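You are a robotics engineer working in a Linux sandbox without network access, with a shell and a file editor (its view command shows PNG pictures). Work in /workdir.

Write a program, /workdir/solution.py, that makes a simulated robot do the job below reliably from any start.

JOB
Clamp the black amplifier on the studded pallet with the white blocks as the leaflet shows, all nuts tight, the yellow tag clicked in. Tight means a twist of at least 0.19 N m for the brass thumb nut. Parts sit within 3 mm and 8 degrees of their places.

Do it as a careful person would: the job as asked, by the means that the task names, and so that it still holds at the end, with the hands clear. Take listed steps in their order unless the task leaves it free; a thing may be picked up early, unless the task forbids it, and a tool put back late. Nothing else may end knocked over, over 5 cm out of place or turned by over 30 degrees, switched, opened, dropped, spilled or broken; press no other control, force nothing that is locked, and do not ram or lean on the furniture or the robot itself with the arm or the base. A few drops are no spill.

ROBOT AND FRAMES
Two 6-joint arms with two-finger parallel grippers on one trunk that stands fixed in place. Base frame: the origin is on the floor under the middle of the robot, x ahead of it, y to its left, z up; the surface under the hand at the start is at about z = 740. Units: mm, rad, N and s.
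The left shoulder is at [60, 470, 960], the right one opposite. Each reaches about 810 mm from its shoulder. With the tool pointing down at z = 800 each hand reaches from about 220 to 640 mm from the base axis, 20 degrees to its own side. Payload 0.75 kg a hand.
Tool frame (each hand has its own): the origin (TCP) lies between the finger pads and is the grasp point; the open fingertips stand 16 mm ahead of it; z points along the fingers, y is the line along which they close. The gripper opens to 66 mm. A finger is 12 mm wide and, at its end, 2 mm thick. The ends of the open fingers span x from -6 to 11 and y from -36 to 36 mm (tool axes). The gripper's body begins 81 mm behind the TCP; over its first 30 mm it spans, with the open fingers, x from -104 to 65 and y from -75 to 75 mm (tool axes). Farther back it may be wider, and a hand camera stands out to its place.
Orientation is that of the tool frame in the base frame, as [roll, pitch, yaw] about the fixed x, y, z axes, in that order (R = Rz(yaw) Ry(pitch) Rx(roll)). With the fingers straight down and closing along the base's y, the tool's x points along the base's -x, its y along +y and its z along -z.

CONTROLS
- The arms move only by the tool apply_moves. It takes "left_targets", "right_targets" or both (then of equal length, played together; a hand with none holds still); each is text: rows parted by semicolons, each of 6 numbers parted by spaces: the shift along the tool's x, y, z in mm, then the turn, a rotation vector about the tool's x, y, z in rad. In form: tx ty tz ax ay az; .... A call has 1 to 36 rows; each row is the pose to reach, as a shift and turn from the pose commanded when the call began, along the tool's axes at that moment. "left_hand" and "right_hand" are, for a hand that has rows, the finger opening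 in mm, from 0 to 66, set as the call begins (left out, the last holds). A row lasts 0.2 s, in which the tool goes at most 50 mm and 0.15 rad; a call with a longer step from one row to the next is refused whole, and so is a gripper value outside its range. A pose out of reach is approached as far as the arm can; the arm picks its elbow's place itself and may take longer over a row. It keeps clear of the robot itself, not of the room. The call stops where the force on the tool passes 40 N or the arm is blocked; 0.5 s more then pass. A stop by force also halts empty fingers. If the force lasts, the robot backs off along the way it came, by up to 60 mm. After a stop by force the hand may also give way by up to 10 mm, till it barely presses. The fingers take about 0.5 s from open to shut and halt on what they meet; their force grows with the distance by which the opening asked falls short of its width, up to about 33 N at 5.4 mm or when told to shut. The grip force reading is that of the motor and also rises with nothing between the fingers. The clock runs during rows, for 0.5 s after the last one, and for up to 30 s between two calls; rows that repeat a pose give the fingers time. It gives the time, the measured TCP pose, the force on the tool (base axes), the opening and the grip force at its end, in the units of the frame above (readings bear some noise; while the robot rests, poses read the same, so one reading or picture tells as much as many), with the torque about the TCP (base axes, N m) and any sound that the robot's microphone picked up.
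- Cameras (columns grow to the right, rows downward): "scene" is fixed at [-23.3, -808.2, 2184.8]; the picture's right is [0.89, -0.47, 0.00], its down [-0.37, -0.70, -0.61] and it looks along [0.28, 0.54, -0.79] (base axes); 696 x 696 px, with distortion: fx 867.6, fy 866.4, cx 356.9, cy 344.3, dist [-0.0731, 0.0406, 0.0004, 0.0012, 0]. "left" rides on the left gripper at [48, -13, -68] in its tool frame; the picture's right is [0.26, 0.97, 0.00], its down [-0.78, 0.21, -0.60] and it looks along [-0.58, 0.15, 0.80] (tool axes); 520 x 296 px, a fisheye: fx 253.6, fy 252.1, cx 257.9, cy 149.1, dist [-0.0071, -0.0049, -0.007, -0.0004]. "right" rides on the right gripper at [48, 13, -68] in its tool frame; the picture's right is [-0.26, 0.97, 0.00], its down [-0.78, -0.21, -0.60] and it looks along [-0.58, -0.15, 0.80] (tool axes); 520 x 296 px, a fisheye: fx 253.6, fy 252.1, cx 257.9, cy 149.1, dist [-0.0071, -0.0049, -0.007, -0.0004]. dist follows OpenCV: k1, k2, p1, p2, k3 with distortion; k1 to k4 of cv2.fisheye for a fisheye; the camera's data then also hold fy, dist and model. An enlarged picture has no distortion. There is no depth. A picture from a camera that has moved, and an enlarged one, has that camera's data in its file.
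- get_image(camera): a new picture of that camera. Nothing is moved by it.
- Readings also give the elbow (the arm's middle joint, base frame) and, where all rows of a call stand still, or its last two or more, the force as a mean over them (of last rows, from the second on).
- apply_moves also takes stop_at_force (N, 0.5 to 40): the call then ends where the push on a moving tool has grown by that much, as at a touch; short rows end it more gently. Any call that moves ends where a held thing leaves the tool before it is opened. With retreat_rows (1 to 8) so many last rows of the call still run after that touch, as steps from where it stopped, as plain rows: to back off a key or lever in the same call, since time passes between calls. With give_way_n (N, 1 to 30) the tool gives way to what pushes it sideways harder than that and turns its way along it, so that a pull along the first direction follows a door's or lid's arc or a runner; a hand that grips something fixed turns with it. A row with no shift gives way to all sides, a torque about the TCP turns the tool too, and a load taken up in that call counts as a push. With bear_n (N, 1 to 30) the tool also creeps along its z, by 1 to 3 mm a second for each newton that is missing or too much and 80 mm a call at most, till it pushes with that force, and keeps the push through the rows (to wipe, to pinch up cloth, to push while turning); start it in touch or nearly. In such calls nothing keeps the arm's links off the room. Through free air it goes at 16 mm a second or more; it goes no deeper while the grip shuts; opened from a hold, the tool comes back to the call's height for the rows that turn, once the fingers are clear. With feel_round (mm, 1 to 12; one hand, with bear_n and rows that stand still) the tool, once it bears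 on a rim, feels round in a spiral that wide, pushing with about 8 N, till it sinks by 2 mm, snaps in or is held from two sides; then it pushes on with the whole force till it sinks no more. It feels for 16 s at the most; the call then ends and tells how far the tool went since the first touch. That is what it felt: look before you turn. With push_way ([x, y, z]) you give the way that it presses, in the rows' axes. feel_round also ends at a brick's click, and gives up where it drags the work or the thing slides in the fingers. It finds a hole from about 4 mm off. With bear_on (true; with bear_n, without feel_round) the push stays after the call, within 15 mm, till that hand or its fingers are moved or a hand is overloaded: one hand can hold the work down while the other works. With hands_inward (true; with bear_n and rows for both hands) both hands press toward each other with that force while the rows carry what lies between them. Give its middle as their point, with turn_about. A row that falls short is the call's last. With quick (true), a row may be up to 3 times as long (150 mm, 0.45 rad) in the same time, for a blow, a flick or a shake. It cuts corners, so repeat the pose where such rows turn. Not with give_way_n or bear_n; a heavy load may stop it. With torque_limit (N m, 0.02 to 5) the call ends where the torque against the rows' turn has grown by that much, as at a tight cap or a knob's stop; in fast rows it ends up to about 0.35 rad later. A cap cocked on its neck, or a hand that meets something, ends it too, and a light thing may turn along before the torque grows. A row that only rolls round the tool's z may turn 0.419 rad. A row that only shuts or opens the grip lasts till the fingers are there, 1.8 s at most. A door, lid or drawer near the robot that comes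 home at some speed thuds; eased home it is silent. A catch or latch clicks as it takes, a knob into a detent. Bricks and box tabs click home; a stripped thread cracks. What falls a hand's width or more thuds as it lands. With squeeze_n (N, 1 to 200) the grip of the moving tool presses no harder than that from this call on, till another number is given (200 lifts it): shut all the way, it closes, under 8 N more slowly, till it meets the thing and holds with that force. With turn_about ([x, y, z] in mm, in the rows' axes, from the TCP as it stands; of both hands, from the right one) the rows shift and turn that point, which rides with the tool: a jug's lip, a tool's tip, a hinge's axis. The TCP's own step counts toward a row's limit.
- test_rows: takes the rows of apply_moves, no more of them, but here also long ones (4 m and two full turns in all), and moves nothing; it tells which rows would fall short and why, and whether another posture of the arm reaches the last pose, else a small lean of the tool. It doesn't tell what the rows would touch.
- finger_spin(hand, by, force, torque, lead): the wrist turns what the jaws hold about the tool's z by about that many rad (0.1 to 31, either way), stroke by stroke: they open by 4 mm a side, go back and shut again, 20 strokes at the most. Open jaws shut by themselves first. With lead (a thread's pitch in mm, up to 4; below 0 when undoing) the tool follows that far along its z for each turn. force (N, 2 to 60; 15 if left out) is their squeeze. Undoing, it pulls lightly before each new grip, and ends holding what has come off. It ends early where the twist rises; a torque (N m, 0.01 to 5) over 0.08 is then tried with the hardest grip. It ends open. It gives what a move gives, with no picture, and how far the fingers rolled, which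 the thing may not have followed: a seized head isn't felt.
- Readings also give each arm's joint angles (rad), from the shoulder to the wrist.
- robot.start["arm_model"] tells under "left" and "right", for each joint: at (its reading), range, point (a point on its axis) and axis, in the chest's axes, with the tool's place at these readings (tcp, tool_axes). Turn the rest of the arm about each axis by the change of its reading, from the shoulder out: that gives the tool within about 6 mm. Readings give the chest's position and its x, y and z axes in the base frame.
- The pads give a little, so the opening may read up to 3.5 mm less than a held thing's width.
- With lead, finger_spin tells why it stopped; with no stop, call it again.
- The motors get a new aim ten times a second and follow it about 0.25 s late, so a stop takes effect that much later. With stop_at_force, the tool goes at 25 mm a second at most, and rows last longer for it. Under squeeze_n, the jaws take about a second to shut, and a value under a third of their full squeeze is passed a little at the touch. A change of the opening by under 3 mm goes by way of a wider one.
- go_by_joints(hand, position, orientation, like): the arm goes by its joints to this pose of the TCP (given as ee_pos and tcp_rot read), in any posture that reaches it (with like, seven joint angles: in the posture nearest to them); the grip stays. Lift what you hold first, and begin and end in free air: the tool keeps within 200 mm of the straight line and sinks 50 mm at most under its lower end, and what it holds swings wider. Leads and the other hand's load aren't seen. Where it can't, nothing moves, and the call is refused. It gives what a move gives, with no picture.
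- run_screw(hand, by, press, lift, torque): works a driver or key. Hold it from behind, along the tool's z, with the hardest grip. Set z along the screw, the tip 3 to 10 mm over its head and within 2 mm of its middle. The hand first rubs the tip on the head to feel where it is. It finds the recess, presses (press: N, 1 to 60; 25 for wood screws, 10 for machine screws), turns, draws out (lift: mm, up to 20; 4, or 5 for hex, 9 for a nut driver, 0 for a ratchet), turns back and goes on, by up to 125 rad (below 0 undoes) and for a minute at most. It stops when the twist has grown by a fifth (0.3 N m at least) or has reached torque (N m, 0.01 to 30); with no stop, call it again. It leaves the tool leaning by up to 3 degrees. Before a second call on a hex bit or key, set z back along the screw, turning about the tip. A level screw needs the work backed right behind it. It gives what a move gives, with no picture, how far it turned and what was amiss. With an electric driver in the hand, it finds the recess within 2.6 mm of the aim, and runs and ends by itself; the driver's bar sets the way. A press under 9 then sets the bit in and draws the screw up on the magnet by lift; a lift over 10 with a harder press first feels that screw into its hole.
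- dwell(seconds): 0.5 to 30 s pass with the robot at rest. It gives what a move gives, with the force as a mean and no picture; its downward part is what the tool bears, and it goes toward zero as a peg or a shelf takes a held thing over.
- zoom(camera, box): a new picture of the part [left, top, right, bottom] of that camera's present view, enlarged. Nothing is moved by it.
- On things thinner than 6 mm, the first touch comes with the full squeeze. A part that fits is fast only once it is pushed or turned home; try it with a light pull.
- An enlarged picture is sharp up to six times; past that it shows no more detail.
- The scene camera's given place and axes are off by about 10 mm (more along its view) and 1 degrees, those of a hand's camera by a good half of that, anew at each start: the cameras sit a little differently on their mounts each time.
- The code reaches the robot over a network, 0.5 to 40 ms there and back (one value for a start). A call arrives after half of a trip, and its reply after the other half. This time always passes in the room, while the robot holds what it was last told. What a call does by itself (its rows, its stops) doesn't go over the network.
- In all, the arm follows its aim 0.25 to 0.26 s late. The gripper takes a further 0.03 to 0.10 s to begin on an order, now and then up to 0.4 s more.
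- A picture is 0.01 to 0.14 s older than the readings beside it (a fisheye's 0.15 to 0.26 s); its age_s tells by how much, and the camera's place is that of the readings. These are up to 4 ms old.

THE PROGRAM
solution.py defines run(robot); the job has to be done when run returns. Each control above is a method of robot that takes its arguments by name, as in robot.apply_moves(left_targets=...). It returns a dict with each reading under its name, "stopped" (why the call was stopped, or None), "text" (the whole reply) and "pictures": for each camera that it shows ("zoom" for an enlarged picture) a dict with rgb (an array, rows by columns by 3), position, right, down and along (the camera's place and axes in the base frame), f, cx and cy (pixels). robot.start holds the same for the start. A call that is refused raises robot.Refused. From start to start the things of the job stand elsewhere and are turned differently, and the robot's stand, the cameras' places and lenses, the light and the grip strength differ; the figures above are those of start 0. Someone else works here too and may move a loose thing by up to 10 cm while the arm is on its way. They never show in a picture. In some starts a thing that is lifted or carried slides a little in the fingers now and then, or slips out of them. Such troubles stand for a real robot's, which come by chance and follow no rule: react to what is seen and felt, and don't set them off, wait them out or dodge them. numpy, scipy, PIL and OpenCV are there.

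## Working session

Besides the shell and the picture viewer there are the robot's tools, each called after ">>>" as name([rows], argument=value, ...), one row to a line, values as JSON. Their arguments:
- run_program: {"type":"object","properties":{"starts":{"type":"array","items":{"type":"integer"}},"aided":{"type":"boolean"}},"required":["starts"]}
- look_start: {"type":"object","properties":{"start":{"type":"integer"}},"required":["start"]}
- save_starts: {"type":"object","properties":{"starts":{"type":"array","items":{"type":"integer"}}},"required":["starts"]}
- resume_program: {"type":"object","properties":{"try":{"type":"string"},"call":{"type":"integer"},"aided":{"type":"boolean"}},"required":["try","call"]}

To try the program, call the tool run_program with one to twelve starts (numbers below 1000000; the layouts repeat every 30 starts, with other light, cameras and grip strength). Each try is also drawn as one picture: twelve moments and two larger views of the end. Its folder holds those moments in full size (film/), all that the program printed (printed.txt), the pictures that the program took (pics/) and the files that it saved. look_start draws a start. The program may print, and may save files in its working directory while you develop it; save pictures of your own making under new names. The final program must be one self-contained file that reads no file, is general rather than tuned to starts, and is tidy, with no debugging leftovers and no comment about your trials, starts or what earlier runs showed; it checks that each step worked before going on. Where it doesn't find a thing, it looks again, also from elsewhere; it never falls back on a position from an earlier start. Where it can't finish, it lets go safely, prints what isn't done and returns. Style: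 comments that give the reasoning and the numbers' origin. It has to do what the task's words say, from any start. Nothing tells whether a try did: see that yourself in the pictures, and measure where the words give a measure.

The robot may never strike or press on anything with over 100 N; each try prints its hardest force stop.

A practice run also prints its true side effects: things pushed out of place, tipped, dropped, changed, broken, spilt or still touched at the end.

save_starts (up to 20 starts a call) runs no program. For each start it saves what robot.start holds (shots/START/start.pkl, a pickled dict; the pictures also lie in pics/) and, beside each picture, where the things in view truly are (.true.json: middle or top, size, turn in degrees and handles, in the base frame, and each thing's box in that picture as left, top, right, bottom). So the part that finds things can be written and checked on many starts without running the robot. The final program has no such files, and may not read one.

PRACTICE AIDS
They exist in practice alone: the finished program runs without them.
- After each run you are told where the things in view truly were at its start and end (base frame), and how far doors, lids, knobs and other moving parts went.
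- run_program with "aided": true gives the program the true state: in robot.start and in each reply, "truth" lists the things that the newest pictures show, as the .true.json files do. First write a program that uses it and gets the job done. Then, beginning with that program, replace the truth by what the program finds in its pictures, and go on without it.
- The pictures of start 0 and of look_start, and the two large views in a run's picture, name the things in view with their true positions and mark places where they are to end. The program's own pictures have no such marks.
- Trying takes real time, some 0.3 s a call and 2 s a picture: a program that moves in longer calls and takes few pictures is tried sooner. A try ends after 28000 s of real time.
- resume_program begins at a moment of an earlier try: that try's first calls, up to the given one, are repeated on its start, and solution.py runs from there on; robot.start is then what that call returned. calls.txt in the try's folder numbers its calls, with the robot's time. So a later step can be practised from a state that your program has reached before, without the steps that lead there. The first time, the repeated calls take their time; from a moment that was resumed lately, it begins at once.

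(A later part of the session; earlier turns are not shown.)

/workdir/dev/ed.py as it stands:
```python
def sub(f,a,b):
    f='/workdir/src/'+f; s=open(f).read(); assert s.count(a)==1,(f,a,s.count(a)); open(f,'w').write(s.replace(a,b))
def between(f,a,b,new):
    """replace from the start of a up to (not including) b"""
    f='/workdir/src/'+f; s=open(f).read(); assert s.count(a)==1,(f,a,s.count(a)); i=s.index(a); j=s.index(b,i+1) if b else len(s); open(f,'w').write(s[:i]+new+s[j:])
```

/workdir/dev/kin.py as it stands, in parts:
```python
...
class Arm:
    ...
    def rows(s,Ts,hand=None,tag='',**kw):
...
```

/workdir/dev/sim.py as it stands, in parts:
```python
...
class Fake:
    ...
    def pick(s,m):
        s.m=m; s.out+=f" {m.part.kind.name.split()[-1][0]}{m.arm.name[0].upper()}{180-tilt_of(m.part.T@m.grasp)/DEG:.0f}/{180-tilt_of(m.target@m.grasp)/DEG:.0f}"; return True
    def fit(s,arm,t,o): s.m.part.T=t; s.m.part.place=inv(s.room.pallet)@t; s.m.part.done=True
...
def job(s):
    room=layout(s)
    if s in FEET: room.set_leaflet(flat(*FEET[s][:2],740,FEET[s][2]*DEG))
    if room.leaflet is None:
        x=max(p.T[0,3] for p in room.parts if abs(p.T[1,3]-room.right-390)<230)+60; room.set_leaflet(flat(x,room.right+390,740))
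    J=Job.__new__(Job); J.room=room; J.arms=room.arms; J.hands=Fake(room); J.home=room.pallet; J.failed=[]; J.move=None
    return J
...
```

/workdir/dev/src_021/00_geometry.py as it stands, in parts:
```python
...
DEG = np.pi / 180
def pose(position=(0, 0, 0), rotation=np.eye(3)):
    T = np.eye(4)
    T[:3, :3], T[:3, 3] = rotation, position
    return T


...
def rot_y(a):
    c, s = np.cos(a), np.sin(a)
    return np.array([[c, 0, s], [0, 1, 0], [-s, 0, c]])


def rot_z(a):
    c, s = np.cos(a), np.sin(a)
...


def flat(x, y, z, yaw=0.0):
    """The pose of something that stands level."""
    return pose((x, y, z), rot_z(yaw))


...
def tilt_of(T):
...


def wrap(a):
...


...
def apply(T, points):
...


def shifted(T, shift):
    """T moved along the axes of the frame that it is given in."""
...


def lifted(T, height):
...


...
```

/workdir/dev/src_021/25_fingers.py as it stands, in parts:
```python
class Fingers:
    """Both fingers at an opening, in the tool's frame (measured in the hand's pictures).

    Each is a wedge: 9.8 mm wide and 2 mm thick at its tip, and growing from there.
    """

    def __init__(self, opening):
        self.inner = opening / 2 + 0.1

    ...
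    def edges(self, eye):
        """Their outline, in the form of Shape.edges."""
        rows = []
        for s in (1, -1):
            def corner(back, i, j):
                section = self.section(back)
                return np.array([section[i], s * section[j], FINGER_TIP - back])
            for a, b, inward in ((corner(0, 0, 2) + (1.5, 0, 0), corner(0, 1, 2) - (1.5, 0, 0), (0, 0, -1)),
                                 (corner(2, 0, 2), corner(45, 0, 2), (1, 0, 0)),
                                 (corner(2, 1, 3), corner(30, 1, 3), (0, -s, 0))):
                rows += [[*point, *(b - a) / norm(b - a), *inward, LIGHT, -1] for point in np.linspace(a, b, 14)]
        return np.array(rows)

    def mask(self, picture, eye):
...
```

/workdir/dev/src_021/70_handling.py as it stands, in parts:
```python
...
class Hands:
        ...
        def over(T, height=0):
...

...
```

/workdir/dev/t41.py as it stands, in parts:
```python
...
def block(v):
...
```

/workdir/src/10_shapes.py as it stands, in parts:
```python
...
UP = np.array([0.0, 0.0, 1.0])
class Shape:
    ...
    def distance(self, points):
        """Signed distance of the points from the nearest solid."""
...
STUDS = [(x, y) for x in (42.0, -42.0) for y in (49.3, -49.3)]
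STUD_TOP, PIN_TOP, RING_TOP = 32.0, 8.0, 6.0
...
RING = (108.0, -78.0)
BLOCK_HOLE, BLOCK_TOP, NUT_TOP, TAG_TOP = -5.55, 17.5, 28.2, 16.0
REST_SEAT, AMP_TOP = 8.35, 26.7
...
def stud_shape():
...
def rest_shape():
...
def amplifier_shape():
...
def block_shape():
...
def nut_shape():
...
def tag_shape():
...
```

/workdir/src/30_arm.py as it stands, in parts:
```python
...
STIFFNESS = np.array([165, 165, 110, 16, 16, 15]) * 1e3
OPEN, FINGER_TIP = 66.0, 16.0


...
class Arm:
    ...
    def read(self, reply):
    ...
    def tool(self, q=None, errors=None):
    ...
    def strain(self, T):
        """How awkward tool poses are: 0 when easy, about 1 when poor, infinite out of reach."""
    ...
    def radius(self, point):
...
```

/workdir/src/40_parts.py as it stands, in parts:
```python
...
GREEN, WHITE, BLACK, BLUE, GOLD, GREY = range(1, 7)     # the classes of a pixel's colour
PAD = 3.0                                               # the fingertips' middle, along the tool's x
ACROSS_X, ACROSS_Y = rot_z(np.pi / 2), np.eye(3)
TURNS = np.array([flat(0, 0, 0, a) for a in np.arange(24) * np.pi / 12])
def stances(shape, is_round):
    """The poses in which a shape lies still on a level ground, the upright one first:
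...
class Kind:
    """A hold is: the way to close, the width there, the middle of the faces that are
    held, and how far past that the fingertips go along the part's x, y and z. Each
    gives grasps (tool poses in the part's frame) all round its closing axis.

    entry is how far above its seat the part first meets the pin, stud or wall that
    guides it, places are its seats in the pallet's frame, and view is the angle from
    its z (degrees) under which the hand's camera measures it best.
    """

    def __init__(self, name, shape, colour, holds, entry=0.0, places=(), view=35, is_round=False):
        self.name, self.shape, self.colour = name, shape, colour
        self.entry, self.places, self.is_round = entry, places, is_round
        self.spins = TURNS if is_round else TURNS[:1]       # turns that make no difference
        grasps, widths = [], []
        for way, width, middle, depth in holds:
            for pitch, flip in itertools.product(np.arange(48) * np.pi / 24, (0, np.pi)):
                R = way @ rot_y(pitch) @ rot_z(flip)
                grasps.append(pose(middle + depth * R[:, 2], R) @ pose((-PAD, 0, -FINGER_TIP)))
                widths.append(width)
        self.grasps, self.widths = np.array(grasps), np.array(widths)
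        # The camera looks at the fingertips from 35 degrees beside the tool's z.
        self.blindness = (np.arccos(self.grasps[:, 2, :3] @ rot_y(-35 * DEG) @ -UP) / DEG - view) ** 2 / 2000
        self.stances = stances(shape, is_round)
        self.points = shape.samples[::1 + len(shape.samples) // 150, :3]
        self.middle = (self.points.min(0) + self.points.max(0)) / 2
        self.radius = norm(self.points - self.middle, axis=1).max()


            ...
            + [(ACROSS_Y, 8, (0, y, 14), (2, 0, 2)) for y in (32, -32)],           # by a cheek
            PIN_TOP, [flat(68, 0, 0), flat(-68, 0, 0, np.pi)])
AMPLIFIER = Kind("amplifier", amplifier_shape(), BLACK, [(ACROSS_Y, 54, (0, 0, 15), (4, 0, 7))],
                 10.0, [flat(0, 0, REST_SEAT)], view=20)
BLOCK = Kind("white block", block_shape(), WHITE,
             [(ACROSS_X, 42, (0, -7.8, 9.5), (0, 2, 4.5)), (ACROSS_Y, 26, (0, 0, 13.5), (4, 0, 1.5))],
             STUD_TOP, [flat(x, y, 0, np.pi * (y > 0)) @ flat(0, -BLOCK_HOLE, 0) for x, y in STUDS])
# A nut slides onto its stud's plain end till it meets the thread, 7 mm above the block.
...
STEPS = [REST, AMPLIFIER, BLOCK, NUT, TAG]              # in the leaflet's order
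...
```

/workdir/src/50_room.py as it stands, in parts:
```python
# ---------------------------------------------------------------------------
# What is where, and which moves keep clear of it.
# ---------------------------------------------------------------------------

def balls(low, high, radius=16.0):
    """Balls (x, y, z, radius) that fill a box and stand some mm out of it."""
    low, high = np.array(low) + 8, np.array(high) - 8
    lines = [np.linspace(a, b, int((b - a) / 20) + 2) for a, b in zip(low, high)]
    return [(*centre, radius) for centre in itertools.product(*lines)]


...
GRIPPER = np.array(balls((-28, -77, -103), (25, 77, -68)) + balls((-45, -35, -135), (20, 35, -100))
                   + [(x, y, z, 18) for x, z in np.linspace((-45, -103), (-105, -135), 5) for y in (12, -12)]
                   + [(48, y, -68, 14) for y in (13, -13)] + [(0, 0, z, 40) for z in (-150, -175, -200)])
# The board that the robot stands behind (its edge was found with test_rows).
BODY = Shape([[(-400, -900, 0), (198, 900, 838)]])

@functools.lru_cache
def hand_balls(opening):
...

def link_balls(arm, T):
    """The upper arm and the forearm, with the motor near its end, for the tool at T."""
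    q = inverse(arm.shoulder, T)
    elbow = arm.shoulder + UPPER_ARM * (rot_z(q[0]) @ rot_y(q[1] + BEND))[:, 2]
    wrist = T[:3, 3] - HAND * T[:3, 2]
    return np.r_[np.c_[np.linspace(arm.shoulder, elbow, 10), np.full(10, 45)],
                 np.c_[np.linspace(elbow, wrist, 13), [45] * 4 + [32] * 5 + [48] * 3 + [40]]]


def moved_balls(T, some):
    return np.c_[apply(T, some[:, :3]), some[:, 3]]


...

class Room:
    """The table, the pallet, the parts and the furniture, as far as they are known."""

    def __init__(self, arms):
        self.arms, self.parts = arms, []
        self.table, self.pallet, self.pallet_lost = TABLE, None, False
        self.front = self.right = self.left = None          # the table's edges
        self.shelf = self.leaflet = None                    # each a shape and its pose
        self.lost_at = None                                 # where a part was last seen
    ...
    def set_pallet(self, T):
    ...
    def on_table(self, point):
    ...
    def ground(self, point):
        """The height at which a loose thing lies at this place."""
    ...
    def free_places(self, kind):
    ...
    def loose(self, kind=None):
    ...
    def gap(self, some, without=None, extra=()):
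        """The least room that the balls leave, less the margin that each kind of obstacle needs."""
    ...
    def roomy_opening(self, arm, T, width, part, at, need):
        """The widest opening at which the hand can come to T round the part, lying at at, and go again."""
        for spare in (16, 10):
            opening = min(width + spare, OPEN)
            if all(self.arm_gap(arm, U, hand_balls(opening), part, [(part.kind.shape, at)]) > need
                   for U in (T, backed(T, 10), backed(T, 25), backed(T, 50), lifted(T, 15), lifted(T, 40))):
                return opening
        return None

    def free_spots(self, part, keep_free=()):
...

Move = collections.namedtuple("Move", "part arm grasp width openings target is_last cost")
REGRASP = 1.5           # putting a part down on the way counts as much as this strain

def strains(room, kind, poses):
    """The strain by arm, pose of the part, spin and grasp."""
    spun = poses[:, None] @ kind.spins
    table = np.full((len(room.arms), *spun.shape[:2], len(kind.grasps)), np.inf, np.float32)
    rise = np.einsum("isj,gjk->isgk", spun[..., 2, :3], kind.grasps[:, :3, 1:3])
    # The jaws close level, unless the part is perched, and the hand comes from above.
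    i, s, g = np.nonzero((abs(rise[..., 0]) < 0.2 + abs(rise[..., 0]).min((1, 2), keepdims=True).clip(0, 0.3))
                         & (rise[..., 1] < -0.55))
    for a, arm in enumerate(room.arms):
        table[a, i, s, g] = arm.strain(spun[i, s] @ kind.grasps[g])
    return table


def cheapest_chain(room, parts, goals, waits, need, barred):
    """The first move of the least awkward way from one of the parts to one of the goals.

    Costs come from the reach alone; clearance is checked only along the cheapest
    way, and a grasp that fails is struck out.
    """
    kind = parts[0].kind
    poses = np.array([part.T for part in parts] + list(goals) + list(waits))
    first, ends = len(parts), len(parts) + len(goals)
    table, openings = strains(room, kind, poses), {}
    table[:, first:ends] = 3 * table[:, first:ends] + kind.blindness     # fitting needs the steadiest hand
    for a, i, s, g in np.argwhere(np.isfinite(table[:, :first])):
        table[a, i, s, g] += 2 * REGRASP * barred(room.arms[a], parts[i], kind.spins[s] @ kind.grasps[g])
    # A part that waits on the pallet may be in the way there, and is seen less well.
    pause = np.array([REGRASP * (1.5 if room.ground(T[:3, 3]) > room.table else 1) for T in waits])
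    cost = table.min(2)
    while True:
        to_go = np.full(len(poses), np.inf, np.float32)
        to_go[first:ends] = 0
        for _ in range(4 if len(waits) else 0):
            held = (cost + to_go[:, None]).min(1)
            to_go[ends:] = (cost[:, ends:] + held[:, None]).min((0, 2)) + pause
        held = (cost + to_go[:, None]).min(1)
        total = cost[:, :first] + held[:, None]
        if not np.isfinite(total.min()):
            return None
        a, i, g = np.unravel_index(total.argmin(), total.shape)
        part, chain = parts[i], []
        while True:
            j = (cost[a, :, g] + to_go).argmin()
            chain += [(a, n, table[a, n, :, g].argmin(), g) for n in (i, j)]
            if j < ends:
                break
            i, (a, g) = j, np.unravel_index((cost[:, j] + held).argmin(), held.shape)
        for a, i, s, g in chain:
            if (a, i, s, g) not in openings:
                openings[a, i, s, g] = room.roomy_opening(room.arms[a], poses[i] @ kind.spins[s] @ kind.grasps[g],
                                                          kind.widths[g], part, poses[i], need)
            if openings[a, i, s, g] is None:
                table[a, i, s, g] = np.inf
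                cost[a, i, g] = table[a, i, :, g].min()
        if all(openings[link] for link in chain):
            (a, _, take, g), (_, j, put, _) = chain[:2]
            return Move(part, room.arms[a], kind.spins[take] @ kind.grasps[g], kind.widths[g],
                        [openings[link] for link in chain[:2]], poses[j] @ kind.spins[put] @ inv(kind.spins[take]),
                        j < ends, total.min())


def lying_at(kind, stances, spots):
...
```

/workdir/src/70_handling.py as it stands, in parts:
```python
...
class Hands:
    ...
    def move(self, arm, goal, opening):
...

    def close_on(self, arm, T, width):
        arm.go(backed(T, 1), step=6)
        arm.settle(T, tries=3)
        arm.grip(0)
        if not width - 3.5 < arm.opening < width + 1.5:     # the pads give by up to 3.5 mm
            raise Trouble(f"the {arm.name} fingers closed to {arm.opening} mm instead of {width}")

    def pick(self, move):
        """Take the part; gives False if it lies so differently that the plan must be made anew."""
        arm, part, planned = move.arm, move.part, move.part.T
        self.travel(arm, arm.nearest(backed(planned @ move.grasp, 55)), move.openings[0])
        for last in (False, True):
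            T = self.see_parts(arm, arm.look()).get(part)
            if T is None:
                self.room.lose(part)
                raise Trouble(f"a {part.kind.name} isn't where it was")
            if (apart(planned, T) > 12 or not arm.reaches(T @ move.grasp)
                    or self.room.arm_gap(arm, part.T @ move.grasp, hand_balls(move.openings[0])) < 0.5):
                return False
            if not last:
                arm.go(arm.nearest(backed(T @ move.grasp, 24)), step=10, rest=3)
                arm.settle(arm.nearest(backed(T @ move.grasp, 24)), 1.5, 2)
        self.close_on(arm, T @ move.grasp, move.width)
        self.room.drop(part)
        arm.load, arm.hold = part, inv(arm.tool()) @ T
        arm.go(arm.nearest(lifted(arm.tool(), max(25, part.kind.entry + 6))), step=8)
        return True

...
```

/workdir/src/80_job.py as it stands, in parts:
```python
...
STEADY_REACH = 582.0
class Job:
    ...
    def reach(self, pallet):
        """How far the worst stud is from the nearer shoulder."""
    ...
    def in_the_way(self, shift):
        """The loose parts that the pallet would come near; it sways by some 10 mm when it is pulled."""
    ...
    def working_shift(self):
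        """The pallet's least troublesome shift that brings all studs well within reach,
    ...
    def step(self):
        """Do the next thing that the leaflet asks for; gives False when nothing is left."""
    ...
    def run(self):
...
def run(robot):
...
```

View /workdir/dev/a.png

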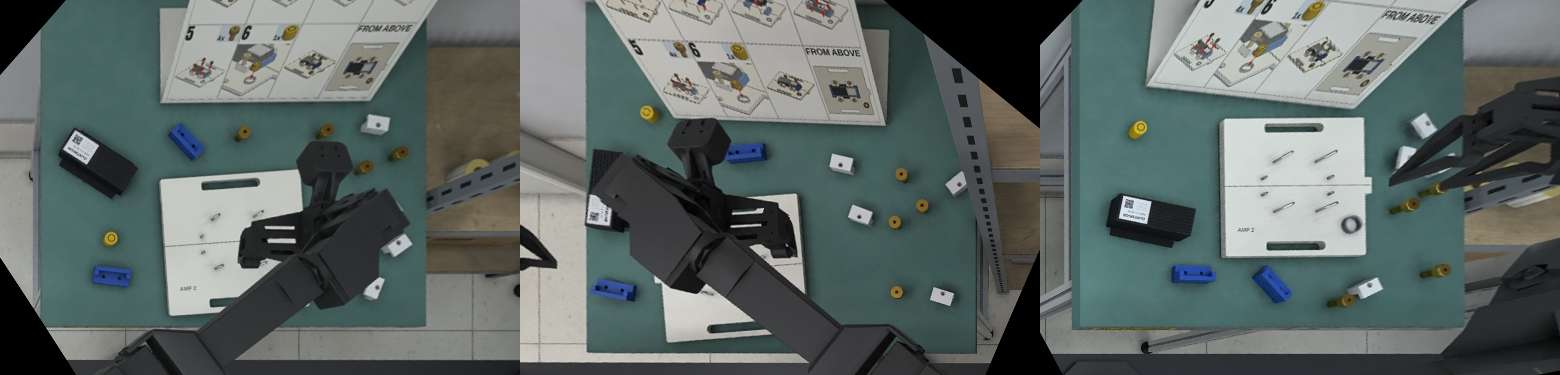

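```bash
cd /workdir/dev; cat > /tmp/e.py <<'EOF'
from ed import *
f='40_parts.py'
sub(f,"""    gives grasps (tool poses in the part's frame) all round its closing axis.
""","""    gives grasps (tool poses in the part's frame) all round its closing axis. The first
    hold may also be taken askew, if only to bring the part to a better place.
""")
sub(f,"""view=35, is_round=False):""","""view=35, skews=(), is_round=False):""")
between(f,"        grasps, widths = [], []","        self.stances =",'''        rows = []
        for (way, width, middle, depth), skew in [(hold, 0) for hold in holds] + [(holds[0], skew) for skew in skews]:
            for pitch, flip in itertools.product(np.arange(48) * np.pi / 24, (0, np.pi)):
                R = rot_z(skew * DEG) @ way @ rot_y(pitch) @ rot_z(flip)
                # Held askew by the edges of the 10 mm pads, the part is wider by this much.
                slant = (width + 10 * np.sin(abs(skew) * DEG)) / np.cos(skew * DEG) - width
                rows.append((pose(middle + depth * R[:, 2], R) @ pose((-PAD, 0, -FINGER_TIP)), width, slant))
        self.grasps, self.widths, self.slants = map(np.array, zip(*rows))
        # The camera looks at the fingertips from 35 degrees beside the tool's z.
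        self.blindness = (np.arccos(self.grasps[:, 2, :3] @ rot_y(-35 * DEG) @ -UP) / DEG - view) ** 2 / 2000
''')
sub(f,"PIN_TOP, [flat(68, 0, 0), flat(-68, 0, 0, np.pi)])","PIN_TOP, [flat(68, 0, 0), flat(-68, 0, 0, np.pi)], skews=(-28, -14, 14, 28))")
sub(f,"[(ACROSS_X, 42, (0, -7.8, 9.5), (0, 2, 4.5)), (ACROSS_Y, 26, (0, 0, 13.5), (4, 0, 1.5))],","[(ACROSS_Y, 26, (0, 0, 13.5), (4, 0, 1.5)), (ACROSS_X, 42, (0, -7.8, 9.5), (0, 2, 4.5))],")
sub(f,"@ flat(0, -BLOCK_HOLE, 0) for x, y in STUDS])","@ flat(0, -BLOCK_HOLE, 0) for x, y in STUDS],\n             skews=(-28, -14, 14, 28))")
f='50_room.py'
sub(f,'"part arm grasp width openings','"part arm grasp width slant openings')
sub(f,"""    table[:, first:ends] = 3 * table[:, first:ends] + kind.blindness     # fitting needs the steadiest hand
""","""    # Fitting needs a steady hand, a good view and a square grasp.
    table[:, first:ends] = 3 * table[:, first:ends] + np.where(kind.slants > 0, np.inf, kind.blindness)
    table += (kind.slants > 0) * (REGRASP + 0.1 * kind.slants)
""")
sub(f,"kind.widths[g], part, poses[i], need)","kind.widths[g] + kind.slants[g], part, poses[i], need)")
sub(f,"kind.spins[take] @ kind.grasps[g], kind.widths[g],","kind.spins[take] @ kind.grasps[g], kind.widths[g], kind.slants[g],")
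sub(f,"opening = min(width + spare, OPEN)","opening = min(round(width + spare), OPEN)")
f='70_handling.py'
sub(f,"def close_on(self, arm, T, width):","def close_on(self, arm, T, width, slant=0):")
sub(f,"arm.opening < width + 1.5:     #","arm.opening < width + slant + 1.5:     #")
sub(f,"T @ move.grasp, move.width)","T @ move.grasp, move.width, move.slant)")
sub(f,"""        arm.load, arm.hold = part, inv(arm.tool()) @ T
""","""        if move.slant and arm.opening < move.width + 0.3 * move.slant:     # the jaws have turned it square
            T = T @ flat(0, 0, 0, wrap(4 * np.arctan2(move.grasp[1, 1], move.grasp[0, 1])) / 4)
        arm.load, arm.hold = part, inv(arm.tool()) @ T
""")
EOF
PYTHONPATH=. python /tmp/e.py; sed -i 's/s.out+=f" {m.part.kind.name.split()\[-1\]\[0\]}/s.out+=f" {"~" if m.slant else ""}{m.part.kind.name.split()[-1][0]}/' sim.py; python --version; python sim.py 10 12 16 6 9 11 14
```

```text
Python 3.13.15
10 6s  D[-25, 30] rL0/0 ~rL22/22> rR0/0 aL0/0 bR8/8 bR0/0> bL15/15 bR0/0> bL15/15 bR15/15> bL15/15> bL0/0 nR0/0 nR22/22 nR22/22 nL38/38> nL8/8 tL0/0 D[17, -21]
12 8s  rL0/0 ~rL30/30> rR0/0> rL15/15 aL0/0 bR8/8 bR8/8> bL8/8 bR8/8> bL8/8 bR45/45> bL15/15 nR0/0 nR15/15 nR22/22 nR0/0> nL8/8 tL15/15
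16 8s  rL0/0> bR0/0> nR0/0> D[-45, -7] D[-48, -5] D[-45, -10] rL0/0 rL15/15 aL0/0 bR0/0 bR8/8 bR8/8> bR8/8 ~bR15/15>p bL0/0 nR0/0 nR0/0 nR0/0 nR15/15 tL15/15 D[42, 7] D[42, 7] D[42, 7]
6 8s  D[-25, 10] D[-25, 10] rL0/0 rL22/22 aL0/0 bR8/8 bR0/0> bL15/15 bR0/0> bL15/15 bR0/0> bL15/15> bL0/0 nR0/0 nR15/15 nR22/22 nR52/52> nL8/8 tL22/22 D[39, -16]
9 5s  D[-20, 20] rL0/0 rL15/15> rL15/15 aL0/0 bR22/22 bR0/0> bL0/0 bR0/0> bL0/0 bR22/22> bL8/8 nR15/15 nR0/0> nL8/8 nR30/30 nL52/52> nL8/8 tL22/22
11 8s  D[-38, 0] D[-40, 0] D[-40, 0] rL0/0 rL15/15 aL0/0 bR0/0 bR8/8 bR8/8 bR45/45> bR15/15>p bL0/0 nR0/0 nR0/0 nR15/15 nR45/45> nL0/0 tL15/15 D[35, 0] D[35, 0] D[35, 0]
14 4s  D[-35, -20] rL0/0 rL0/0>p rR0/0 aL38/38> aL15/15 bR0/0 bR0/0 bR8/8 bR30/30> bL8/8 nR0/0 nR0/0 nR0/0 nR45/45> nR15/15 tL0/0> tR15/15 D[25, 14]
```

```bash
cd /workdir/dev; cat > fuzz.py <<'EOF'
from sim import *
rng=np.random.default_rng(int(sys.argv[1])); t00=time.time(); n=bad=0
while time.time()-t00<float(sys.argv[2]):
    s=int(rng.integers(30)); J=job(s); room=J.room; k=rng.integers(12)
    # cheaply advance: put pallet at its working place and fit the first k parts
    if J.reach(room.pallet)>STEADY_REACH:
        sh=J.working_shift()
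        if J.in_the_way(sh): continue
        room.set_pallet(shifted(room.pallet,sh))
    for kind in [x for x in STEPS for _ in x.places][:k]:
        p=room.loose(kind)[0]; p.place=room.free_places(kind)[0]; p.T=room.pallet@p.place; p.done=True
    kind=next(x for x in STEPS if room.free_places(x)); p=room.loose(kind)[0]
    for q in room.loose(kind)[1:]: q.place=room.free_places(kind)[0]; q.T=room.pallet@q.place; q.done=True
    if kind is AMPLIFIER: continue
    mode=rng.random()<0.7
    for _ in range(100):
        f=rng.random() if mode else 0; c=p.T[:3,3]*(1-f)+room.pallet[:3,3]*f+np.r_[rng.normal(0,30 if mode else 55,2),0]
        st=kind.stances[rng.integers(len(kind.stances))] if mode else kind.stances[0]
        T=flat(*c[:2],room.ground(c),rng.uniform(0,7))@st
        pts=np.pad(apply(lifted(T,1.5),kind.points),((0,0),(0,1)))
        if room.on_table(c) and room.gap(pts,p)>0.5 and c[0]>room.front+20 and room.right+20<c[1]<room.left-20: break
    else: continue
    p.T=T; n+=1; t0=time.time(); ok=False
    for i in range(7):
        try: J.step()
        except Trouble: break
        if p.place is not None: ok=True; break
    if not ok or time.time()-t0>8: bad+=not ok; print(s,kind.name,'tilt',round(tilt_of(T)/DEG),T[:3,3].round(),'pal',apply(inv(room.pallet),c)[:2].round(),'r',[round(a.radius(c)) for a in room.arms],'ok' if ok else 'FAIL',J.hands.out,f'{time.time()-t0:.0f}s',flush=True)
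print(n,bad)
EOF
(python fuzz.py 1 200 > /tmp/a.txt 2>&1 &) ; python fuzz.py 2 200 > /tmp/b.txt 2>&1; sleep 25; cat /tmp/a.txt /tmp/b.txt
```

```text
Still running in the background as job /tmp/bash_jobs.1000/de1ceae3d4ba (pid 5034).
```

```bash
cat /tmp/a.txt /tmp/b.txt; ps aux | grep fuzz | head; which py-spy
```

```text
11 blue rest tilt 90 [369. 108. 788.] pal [-116.  -10.] r [477, 662] ok  rL45/45> rL0/0 379s
6 0
7 blue rest tilt 90 [338. 138. 768.] pal [-135.  -55.] r [431, 664] FAIL  16s
3 thumb nut tilt 180 [ 555. -212.  768.] pal [103. 195.] r [843, 558] FAIL  34s
0 thumb nut tilt 180 [452.  36. 780.] pal [66. 77.] r [585, 640] FAIL  36s
23 blue rest tilt 146 [353. 212. 756.] pal [-298.  -26.] r [395, 744] FAIL  13s
agent     5059  0.0  0.0   4320  2632 ?        S    23:53   0:00 grep fuzzwhich: no py-spy in (/usr/local/sbin:/usr/local/bin:/usr/sbin:/usr/bin:/sbin:/bin)
```

```bash
cd /workdir/dev; pkill -f fuzz.py; sed -n 1,200p ../src/40_parts.py | sed -n 26,95p
```

```text
            found.append(pose((0, 0, -offset) - (R @ centre) * (1, 1, 0), R))
    return found


class Kind:
    """A hold is: the way to close, the width there, the middle of the faces that are
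    held, and how far past that the fingertips go along the part's x, y and z. Each
    gives grasps (tool poses in the part's frame) all round its closing axis. The first
    hold may also be taken askew, if only to bring the part to a better place.

    entry is how far above its seat the part first meets the pin, stud or wall that
    guides it, places are its seats in the pallet's frame, and view is the angle from
    its z (degrees) under which the hand's camera measures it best.
    """

    def __init__(self, name, shape, colour, holds, entry=0.0, places=(), view=35, skews=(), is_round=False):
        self.name, self.shape, self.colour = name, shape, colour
        self.entry, self.places, self.is_round = entry, places, is_round
        self.spins = TURNS if is_round else TURNS[:1]       # turns that make no difference
        rows = []
        for (way, width, middle, depth), skew in [(hold, 0) for hold in holds] + [(holds[0], skew) for skew in skews]:
            for pitch, flip in itertools.product(np.arange(48) * np.pi / 24, (0, np.pi)):
                R = rot_z(skew * DEG) @ way @ rot_y(pitch) @ rot_z(flip)
                # Held askew by the edges of the 10 mm pads, the part is wider by this much.
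                slant = (width + 10 * np.sin(abs(skew) * DEG)) / np.cos(skew * DEG) - width
                rows.append((pose(middle + depth * R[:, 2], R) @ pose((-PAD, 0, -FINGER_TIP)), width, slant))
        self.grasps, self.widths, self.slants = map(np.array, zip(*rows))
        # The camera looks at the fingertips from 35 degrees beside the tool's z.
        self.blindness = (np.arccos(self.grasps[:, 2, :3] @ rot_y(-35 * DEG) @ -UP) / DEG - view) ** 2 / 2000
        self.stances = stances(shape, is_round)
        self.points = shape.samples[::1 + len(shape.samples) // 150, :3]
        self.middle = (self.points.min(0) + self.points.max(0)) / 2
        self.radius = norm(self.points - self.middle, axis=1).max()


REST = Kind("blue rest", rest_shape(), BLUE,
            [(ACROSS_X, 32, (0, 0, 6.3), (0, 4, 3.5))]
            + [(ACROSS_Y, 8, (0, y, 14), (2, 0, 2)) for y in (32, -32)],           # by a cheek
            PIN_TOP, [flat(68, 0, 0), flat(-68, 0, 0, np.pi)], skews=(-28, -14, 14, 28))
AMPLIFIER = Kind("amplifier", amplifier_shape(), BLACK, [(ACROSS_Y, 54, (0, 0, 15), (4, 0, 7))],
                 10.0, [flat(0, 0, REST_SEAT)], view=20)
BLOCK = Kind("white block", block_shape(), WHITE,
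             [(ACROSS_Y, 26, (0, 0, 13.5), (4, 0, 1.5)), (ACROSS_X, 42, (0, -7.8, 9.5), (0, 2, 4.5))],
             STUD_TOP, [flat(x, y, 0, np.pi * (y > 0)) @ flat(0, -BLOCK_HOLE, 0) for x, y in STUDS],
             skews=(-28, -14, 14, 28))
# A nut slides onto its stud's plain end till it meets the thread, 7 mm above the block.
NUT = Kind("thumb nut", nut_shape(), GOLD, [(ACROSS_Y, 24.5, (0, 0, 24), (2.5, 0, 4))],
           7.5, [flat(x, y, STUD_TOP - 7.5) for x, y in STUDS], view=45, is_round=True)
TAG = Kind("yellow tag", tag_shape(), GOLD, [(ACROSS_Y, 26, (0, 0, 11.5), (2.5, 0, 2.5))],
           RING_TOP, [flat(*RING, 0)], is_round=True)
STUD = Kind("stud", stud_shape(), GREY, [(ACROSS_Y, 6, (0, 0, 25), (2, 0, 4))], is_round=True)
STEPS = [REST, AMPLIFIER, BLOCK, NUT, TAG]              # in the leaflet's order


class Part:
    """A loose part has a pose of its own; a fitted one has a place on the pallet."""

    def __init__(self, kind, T, place=None):
        self.kind, self.T, self.place = kind, T, place
        self.done = kind not in (NUT, TAG)                  # these two have to be made fast as well
        self.seated = False                                 # a nut that has been run down to its block

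    def middle(self):
        return apply(self.T, self.kind.middle)
```

```bash
cd /workdir/dev; cat > /tmp/e.py <<'EOF'
from ed import *
# move the hand's balls next to the fingers
s=open('/workdir/src/50_room.py').read()
i=s.index("def balls("); j=s.index("def link_balls"); chunk=s[i:j]
k=chunk.index("# The board that"); l=chunk.index("@functools.lru_cache")
body=chunk[k:l]; chunk=chunk[:k].rstrip()+"\n\n\n"+chunk[l:]
s=s[:i]+body+s[j:]
i=s.index("def moved_balls"); j=s.index("class Room:"); chunk+=s[i:j]; s=s[:i]+s[j:]
open('/workdir/src/50_room.py','w').write(s)
open('/workdir/src/25_fingers.py','a').write(chunk)
sub('30_arm.py',"OPEN, FINGER_TIP = 66.0, 16.0\n","")
sub('25_fingers.py',"class Fingers:","""# ---------------------------------------------------------------------------
# The hand's shape.
# ---------------------------------------------------------------------------

OPEN, FINGER_TIP = 66.0, 16.0
PAD = 3.0               # the fingertips' middle, along the tool's x


class Fingers:""")
f='40_parts.py'
sub(f,"PAD = 3.0                                               # the fingertips' middle, along the tool's x\n","")
between(f,"class Kind:","STEPS = [",'''# A way to hold a part: the closing axis, the width there, the middle of the faces that are
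# held, how far past that the fingertips go along the part's x, y and z, what the planner is
# charged for a second-best hold, and by how many degrees the jaws are set askew.
Hold = collections.namedtuple("Hold", "way width middle depth toll skew", defaults=(0, 0))


def or_askew(hold):
    """A part that no square grasp reaches is taken askew, if only to bring it to a better place."""
    return [hold] + [hold._replace(toll=1.5 + abs(skew) / 20, skew=skew) for skew in (-28, -14, 14, 28)]


class Kind:
    """Each hold gives grasps (tool poses in the part's frame) all round its closing axis.

    entry is how far above its seat the part first meets the pin, stud or wall that
    guides it, places are its seats in the pallet's frame, and view is the angle from
    its z (degrees) under which the hand's camera measures it best.
    """

    def __init__(self, name, shape, colour, holds, entry=0.0, places=(), view=35, is_round=False):
        self.name, self.shape, self.colour = name, shape, colour
        self.entry, self.places, self.is_round = entry, places, is_round
        self.spins = TURNS if is_round else TURNS[:1]       # turns that make no difference
        rows = []
        for hold, pitch, flip in itertools.product(holds, np.arange(48) * np.pi / 24, (0, np.pi)):
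            R = rot_z(hold.skew * DEG) @ hold.way @ rot_y(pitch) @ rot_z(flip)
            grasp = pose(hold.middle + hold.depth * R[:, 2], R) @ pose((-PAD, 0, -FINGER_TIP))
            # Held askew by the edges of the 10 mm pads, the part is wider by this much.
            slant = (hold.width + 10 * np.sin(abs(hold.skew) * DEG)) / np.cos(hold.skew * DEG) - hold.width
            hand = moved_balls(grasp, hand_balls(round(hold.width + slant + 10)))
            if (shape.distance(hand[:, :3]) - hand[:, 3]).min() > 1:
                rows.append((grasp, hold.width, slant, hold.toll))
        self.grasps, self.widths, self.slants, self.tolls = map(np.array, zip(*rows))
        # The camera looks at the fingertips from 35 degrees beside the tool's z.
        self.blindness = (np.arccos(self.grasps[:, 2, :3] @ rot_y(-35 * DEG) @ -UP) / DEG - view) ** 2 / 2000
        self.stances = stances(shape, is_round)
        self.points = shape.samples[::1 + len(shape.samples) // 150, :3]
        self.middle = (self.points.min(0) + self.points.max(0)) / 2
        self.radius = norm(self.points - self.middle, axis=1).max()


# The holds with a toll of 1 are for parts that have fallen over.
REST = Kind("blue rest", rest_shape(), BLUE,
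            [*or_askew(Hold(ACROSS_X, 32, (0, 0, 6.3), (0, 4, 3.5))), Hold(ACROSS_X, 32, (0, 0, 5), (0, 2, 2), 1),
             *(Hold(ACROSS_Y, 8, (0, y, 14), (2, 0, 2), 0.3) for y in (32, -32))],      # by a cheek
            PIN_TOP, [flat(68, 0, 0), flat(-68, 0, 0, np.pi)])
AMPLIFIER = Kind("amplifier", amplifier_shape(), BLACK, [Hold(ACROSS_Y, 54, (0, 0, 15), (4, 0, 7))],
                 10.0, [flat(0, 0, REST_SEAT)], view=20)
BLOCK = Kind("white block", block_shape(), WHITE,
             [Hold(ACROSS_X, 42, (0, -7.8, 9.5), (0, 2, 4.5)), *or_askew(Hold(ACROSS_Y, 26, (0, 0, 13.5), (4, 0, 1.5))),
              Hold(ACROSS_X, 42, (0, -4, 9), (0, 2, 2), 1)],
             STUD_TOP, [flat(x, y, 0, np.pi * (y > 0)) @ flat(0, -BLOCK_HOLE, 0) for x, y in STUDS])
# A nut slides onto its stud's plain end till it meets the thread, 7 mm above the block.
NUT = Kind("thumb nut", nut_shape(), GOLD,
           [Hold(ACROSS_Y, 24.5, (0, 0, 24), (2.5, 0, 4)), Hold(ACROSS_Y, 12, (0, 0, 9), (2, 0, 2), 1)],
           7.5, [flat(x, y, STUD_TOP - 7.5) for x, y in STUDS], view=45, is_round=True)
TAG = Kind("yellow tag", tag_shape(), GOLD,
           [Hold(ACROSS_Y, 26, (0, 0, 11.5), (2.5, 0, 2.5)), Hold(ACROSS_Y, 26, (0, 0, 7.5), (2.5, 0, 2), 1)],
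           RING_TOP, [flat(*RING, 0)], is_round=True)
STUD = Kind("stud", stud_shape(), GREY, [Hold(ACROSS_Y, 6, (0, 0, 25), (2, 0, 4))], is_round=True)
''')
f='50_room.py'
sub(f,"    table += (kind.slants > 0) * (REGRASP + 0.1 * kind.slants)\n","    table += kind.tolls / 2                                 # it counts at both ends of a move\n")
between(f,"def strains(","def cheapest_chain",'''def strains(room, kind, poses):
    """The strain by arm, pose of the part, spin and grasp."""
    spun = poses[:, None] @ kind.spins
    table = np.full((len(room.arms), *spun.shape[:2], len(kind.grasps)), np.inf, np.float32)
    rise = np.einsum("isj,gjk->isgk", spun[..., 2, :], kind.grasps)    # of the tool's axes, and its height
    # The jaws close level, unless the part is perched, and the hand comes from above.
    askew = abs(rise[..., 1])
    i, s, g = np.nonzero((askew < 0.2 + askew.min((1, 2), keepdims=True).clip(0, 0.4)) & (rise[..., 2] < -0.55))
    hand, floors = np.r_[hand_balls(30)[:12], GRIPPER], (poses[:, 2, :3] @ kind.points.T).min(1) + poses[:, 2, 3]
    is_high = (rise[i, s, g, :3] @ hand[:, :3].T - hand[:, 3]).min(1, initial=99) + rise[i, s, g, 3] > floors[i]
    i, s, g = i[is_high], s[is_high], g[is_high]
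    for a, arm in enumerate(room.arms):
        table[a, i, s, g] = arm.strain(spun[i, s] @ kind.grasps[g])
    return table


''')
between(f,"    cost = table.min(2)\n","        to_go = np.full",'''    used = np.nonzero(np.isfinite(table).any((0, 1, 2)))[0]
    cost = table.min(2)[..., used]
    for _ in range(400 if len(used) else 0):
''')
sub(f,"""            return None
        a, i, g""","""            break
        a, i, g""")
sub(f,"chain += [(a, n, table[a, n, :, g].argmin(), g) for n in (i, j)]","chain += [(a, n, table[a, n, :, used[g]].argmin(), used[g]) for n in (i, j)]")
sub(f,"cost[a, i, g] = table[a, i, :, g].min()","cost[a, i] = table[a, i].min(0)[used]")
sub(f,"""                        j < ends, total.min())
""","""                        j < ends, total.min())
    return None
""")
EOF
PYTHONPATH=. python /tmp/e.py; time python -c "
from lib import *
print([len(k.grasps) for k in STEPS])"; (timeout 200 python fuzz.py 1 100 > /tmp/a.txt 2>&1 &) ; timeout 200 python fuzz.py 2 100 > /tmp/b.txt 2>&1; sleep 15; cat /tmp/a.txt /tmp/b.txt
```

```text
[366, 32, 576, 152, 192]
11 blue rest tilt 90 [369. 108. 788.] pal [-116.  -10.] r [477, 662] ok  rL45/45> rL0/0 16s
26 blue rest tilt 90 [323. 120. 788.] pal [-117.  -53.] r [432, 645] ok  rL0/0> rL45/45> rL0/0 31s
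3 blue rest tilt 90 [316. 105. 756.] pal [-211.  -50.] r [445, 624] FAIL  2s
29 1
7 blue rest tilt 90 [338. 138. 768.] pal [-135.  -55.] r [431, 664] FAIL  3s
3 thumb nut tilt 180 [ 555. -212.  768.] pal [103. 195.] r [843, 558] ok  nR8/8> nL52/55> nL43/30 9s
23 blue rest tilt 146 [353. 212. 756.] pal [-298.  -26.] r [395, 744] FAIL  2s
1 blue rest tilt 180 [344. 201. 758.] pal [-189.  -20.] r [392, 731] ok  rL45/45> rL45/45> rL0/0 32s
5 white block tilt 180 [306. -70. 758.] pal [ 174. -116.] r [592, 468] ok  bR0/0> bR45/45> bR45/45> bL8/8 31s
17 2
real	0m1.382s
user	0m1.210s
sys	0m0.114s
```

```bash
cd /workdir/dev; cat > t43.py <<'EOF'
from sim import *
import cProfile,pstats
J=job(5); room=J.room; room.set_pallet(shifted(room.pallet,(-20,10,0)))
for kind in [REST,REST,AMPLIFIER,BLOCK,BLOCK,BLOCK]:
    p=room.loose(kind)[0]; p.place=room.free_places(kind)[0]; p.T=room.pallet@p.place; p.done=True
p=room.loose(BLOCK)[0]; p.T=flat(306,-170,740,1.0)@BLOCK.stances[3]
cProfile.run('for i in range(3): J.step()','/tmp/p'); print(J.hands.out); pstats.Stats('/tmp/p').sort_stats('tottime').print_stats(8)
EOF
python t43.py | cut -c1-150 | tail -22
```

```text
 bR0/0> bR45/45> bR45/45>
Mon Dec 21 23:58:41 2026    /tmp/p

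         4671904 function calls (4671896 primitive calls) in 60.253 seconds

   Ordered by: internal time
   List reduced from 202 to 8 due to restriction <8>

   ncalls  tottime  percall  cumtime  percall filename:lineno(function)
       10   19.204    1.920   60.095    6.010 /workdir/src/50_room.py:169(cheapest_chain)
   335703   11.234    0.000   11.234    0.000 {method 'reduce' of 'numpy.ufunc' objects}
    44309    7.029    0.000   10.796    0.000 /workdir/src/10_shapes.py:65(distance)
     5149    2.666    0.001   15.127    0.003 /workdir/src/50_room.py:99(gap)
    10318    2.329    0.000    4.200    0.000 /workdir/src/30_arm.py:28(inverse)
       10    2.224    0.222    4.600    0.460 /workdir/src/50_room.py:153(strains)
```

```bash
cd /workdir; ls; wc -l src/*.py; cat dev/build.sh; cat dev/main.py; cat dev/debug.py
```

```text
dev
pics
runs
shots
solution.py
src
start0
    94 src/00_geometry.py
   214 src/10_shapes.py
   192 src/20_vision.py
    82 src/25_fingers.py
   228 src/30_arm.py
    96 src/35_calibration.py
   103 src/40_parts.py
   245 src/50_room.py
    36 src/55_route.py
   214 src/60_finding.py
   414 src/70_handling.py
   168 src/80_job.py
  2086 total
#!/bin/bash
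cd /workdir; cat src/*.py dev/debug.py "$@" > solution.py; python -c "import ast;ast.parse(open('/workdir/solution.py').read())"

class _Counting:
    def __init__(s,r): s._r=r
    def __getattr__(s,k):
        v=getattr(s._r,k)
        if k in('start','Refused'): return v
        def f(**kw):
            NCALL[0]+=1; return v(**kw)
        return f
_run=run
def run(robot):
    try: _run(_Counting(robot))
    finally: dump()
import pickle as _pickle
LOG=[]
def log(*a): LOG.append(a)
def dump(): _pickle.dump(LOG,open('log.pkl','wb'))
def snapshot(job):
    r=job.room
    return dict(errors=[a.errors for a in job.arms],green=[a.green for a in job.arms],table=r.table,pallet=r.pallet,edges=(r.front,r.right,r.left),leaflet=r.leaflet[1],home=job.home,
        parts=[(p.kind.name,p.T,p.place,p.done) for p in r.parts],ncall=NCALL[0])
NCALL=[0]
```

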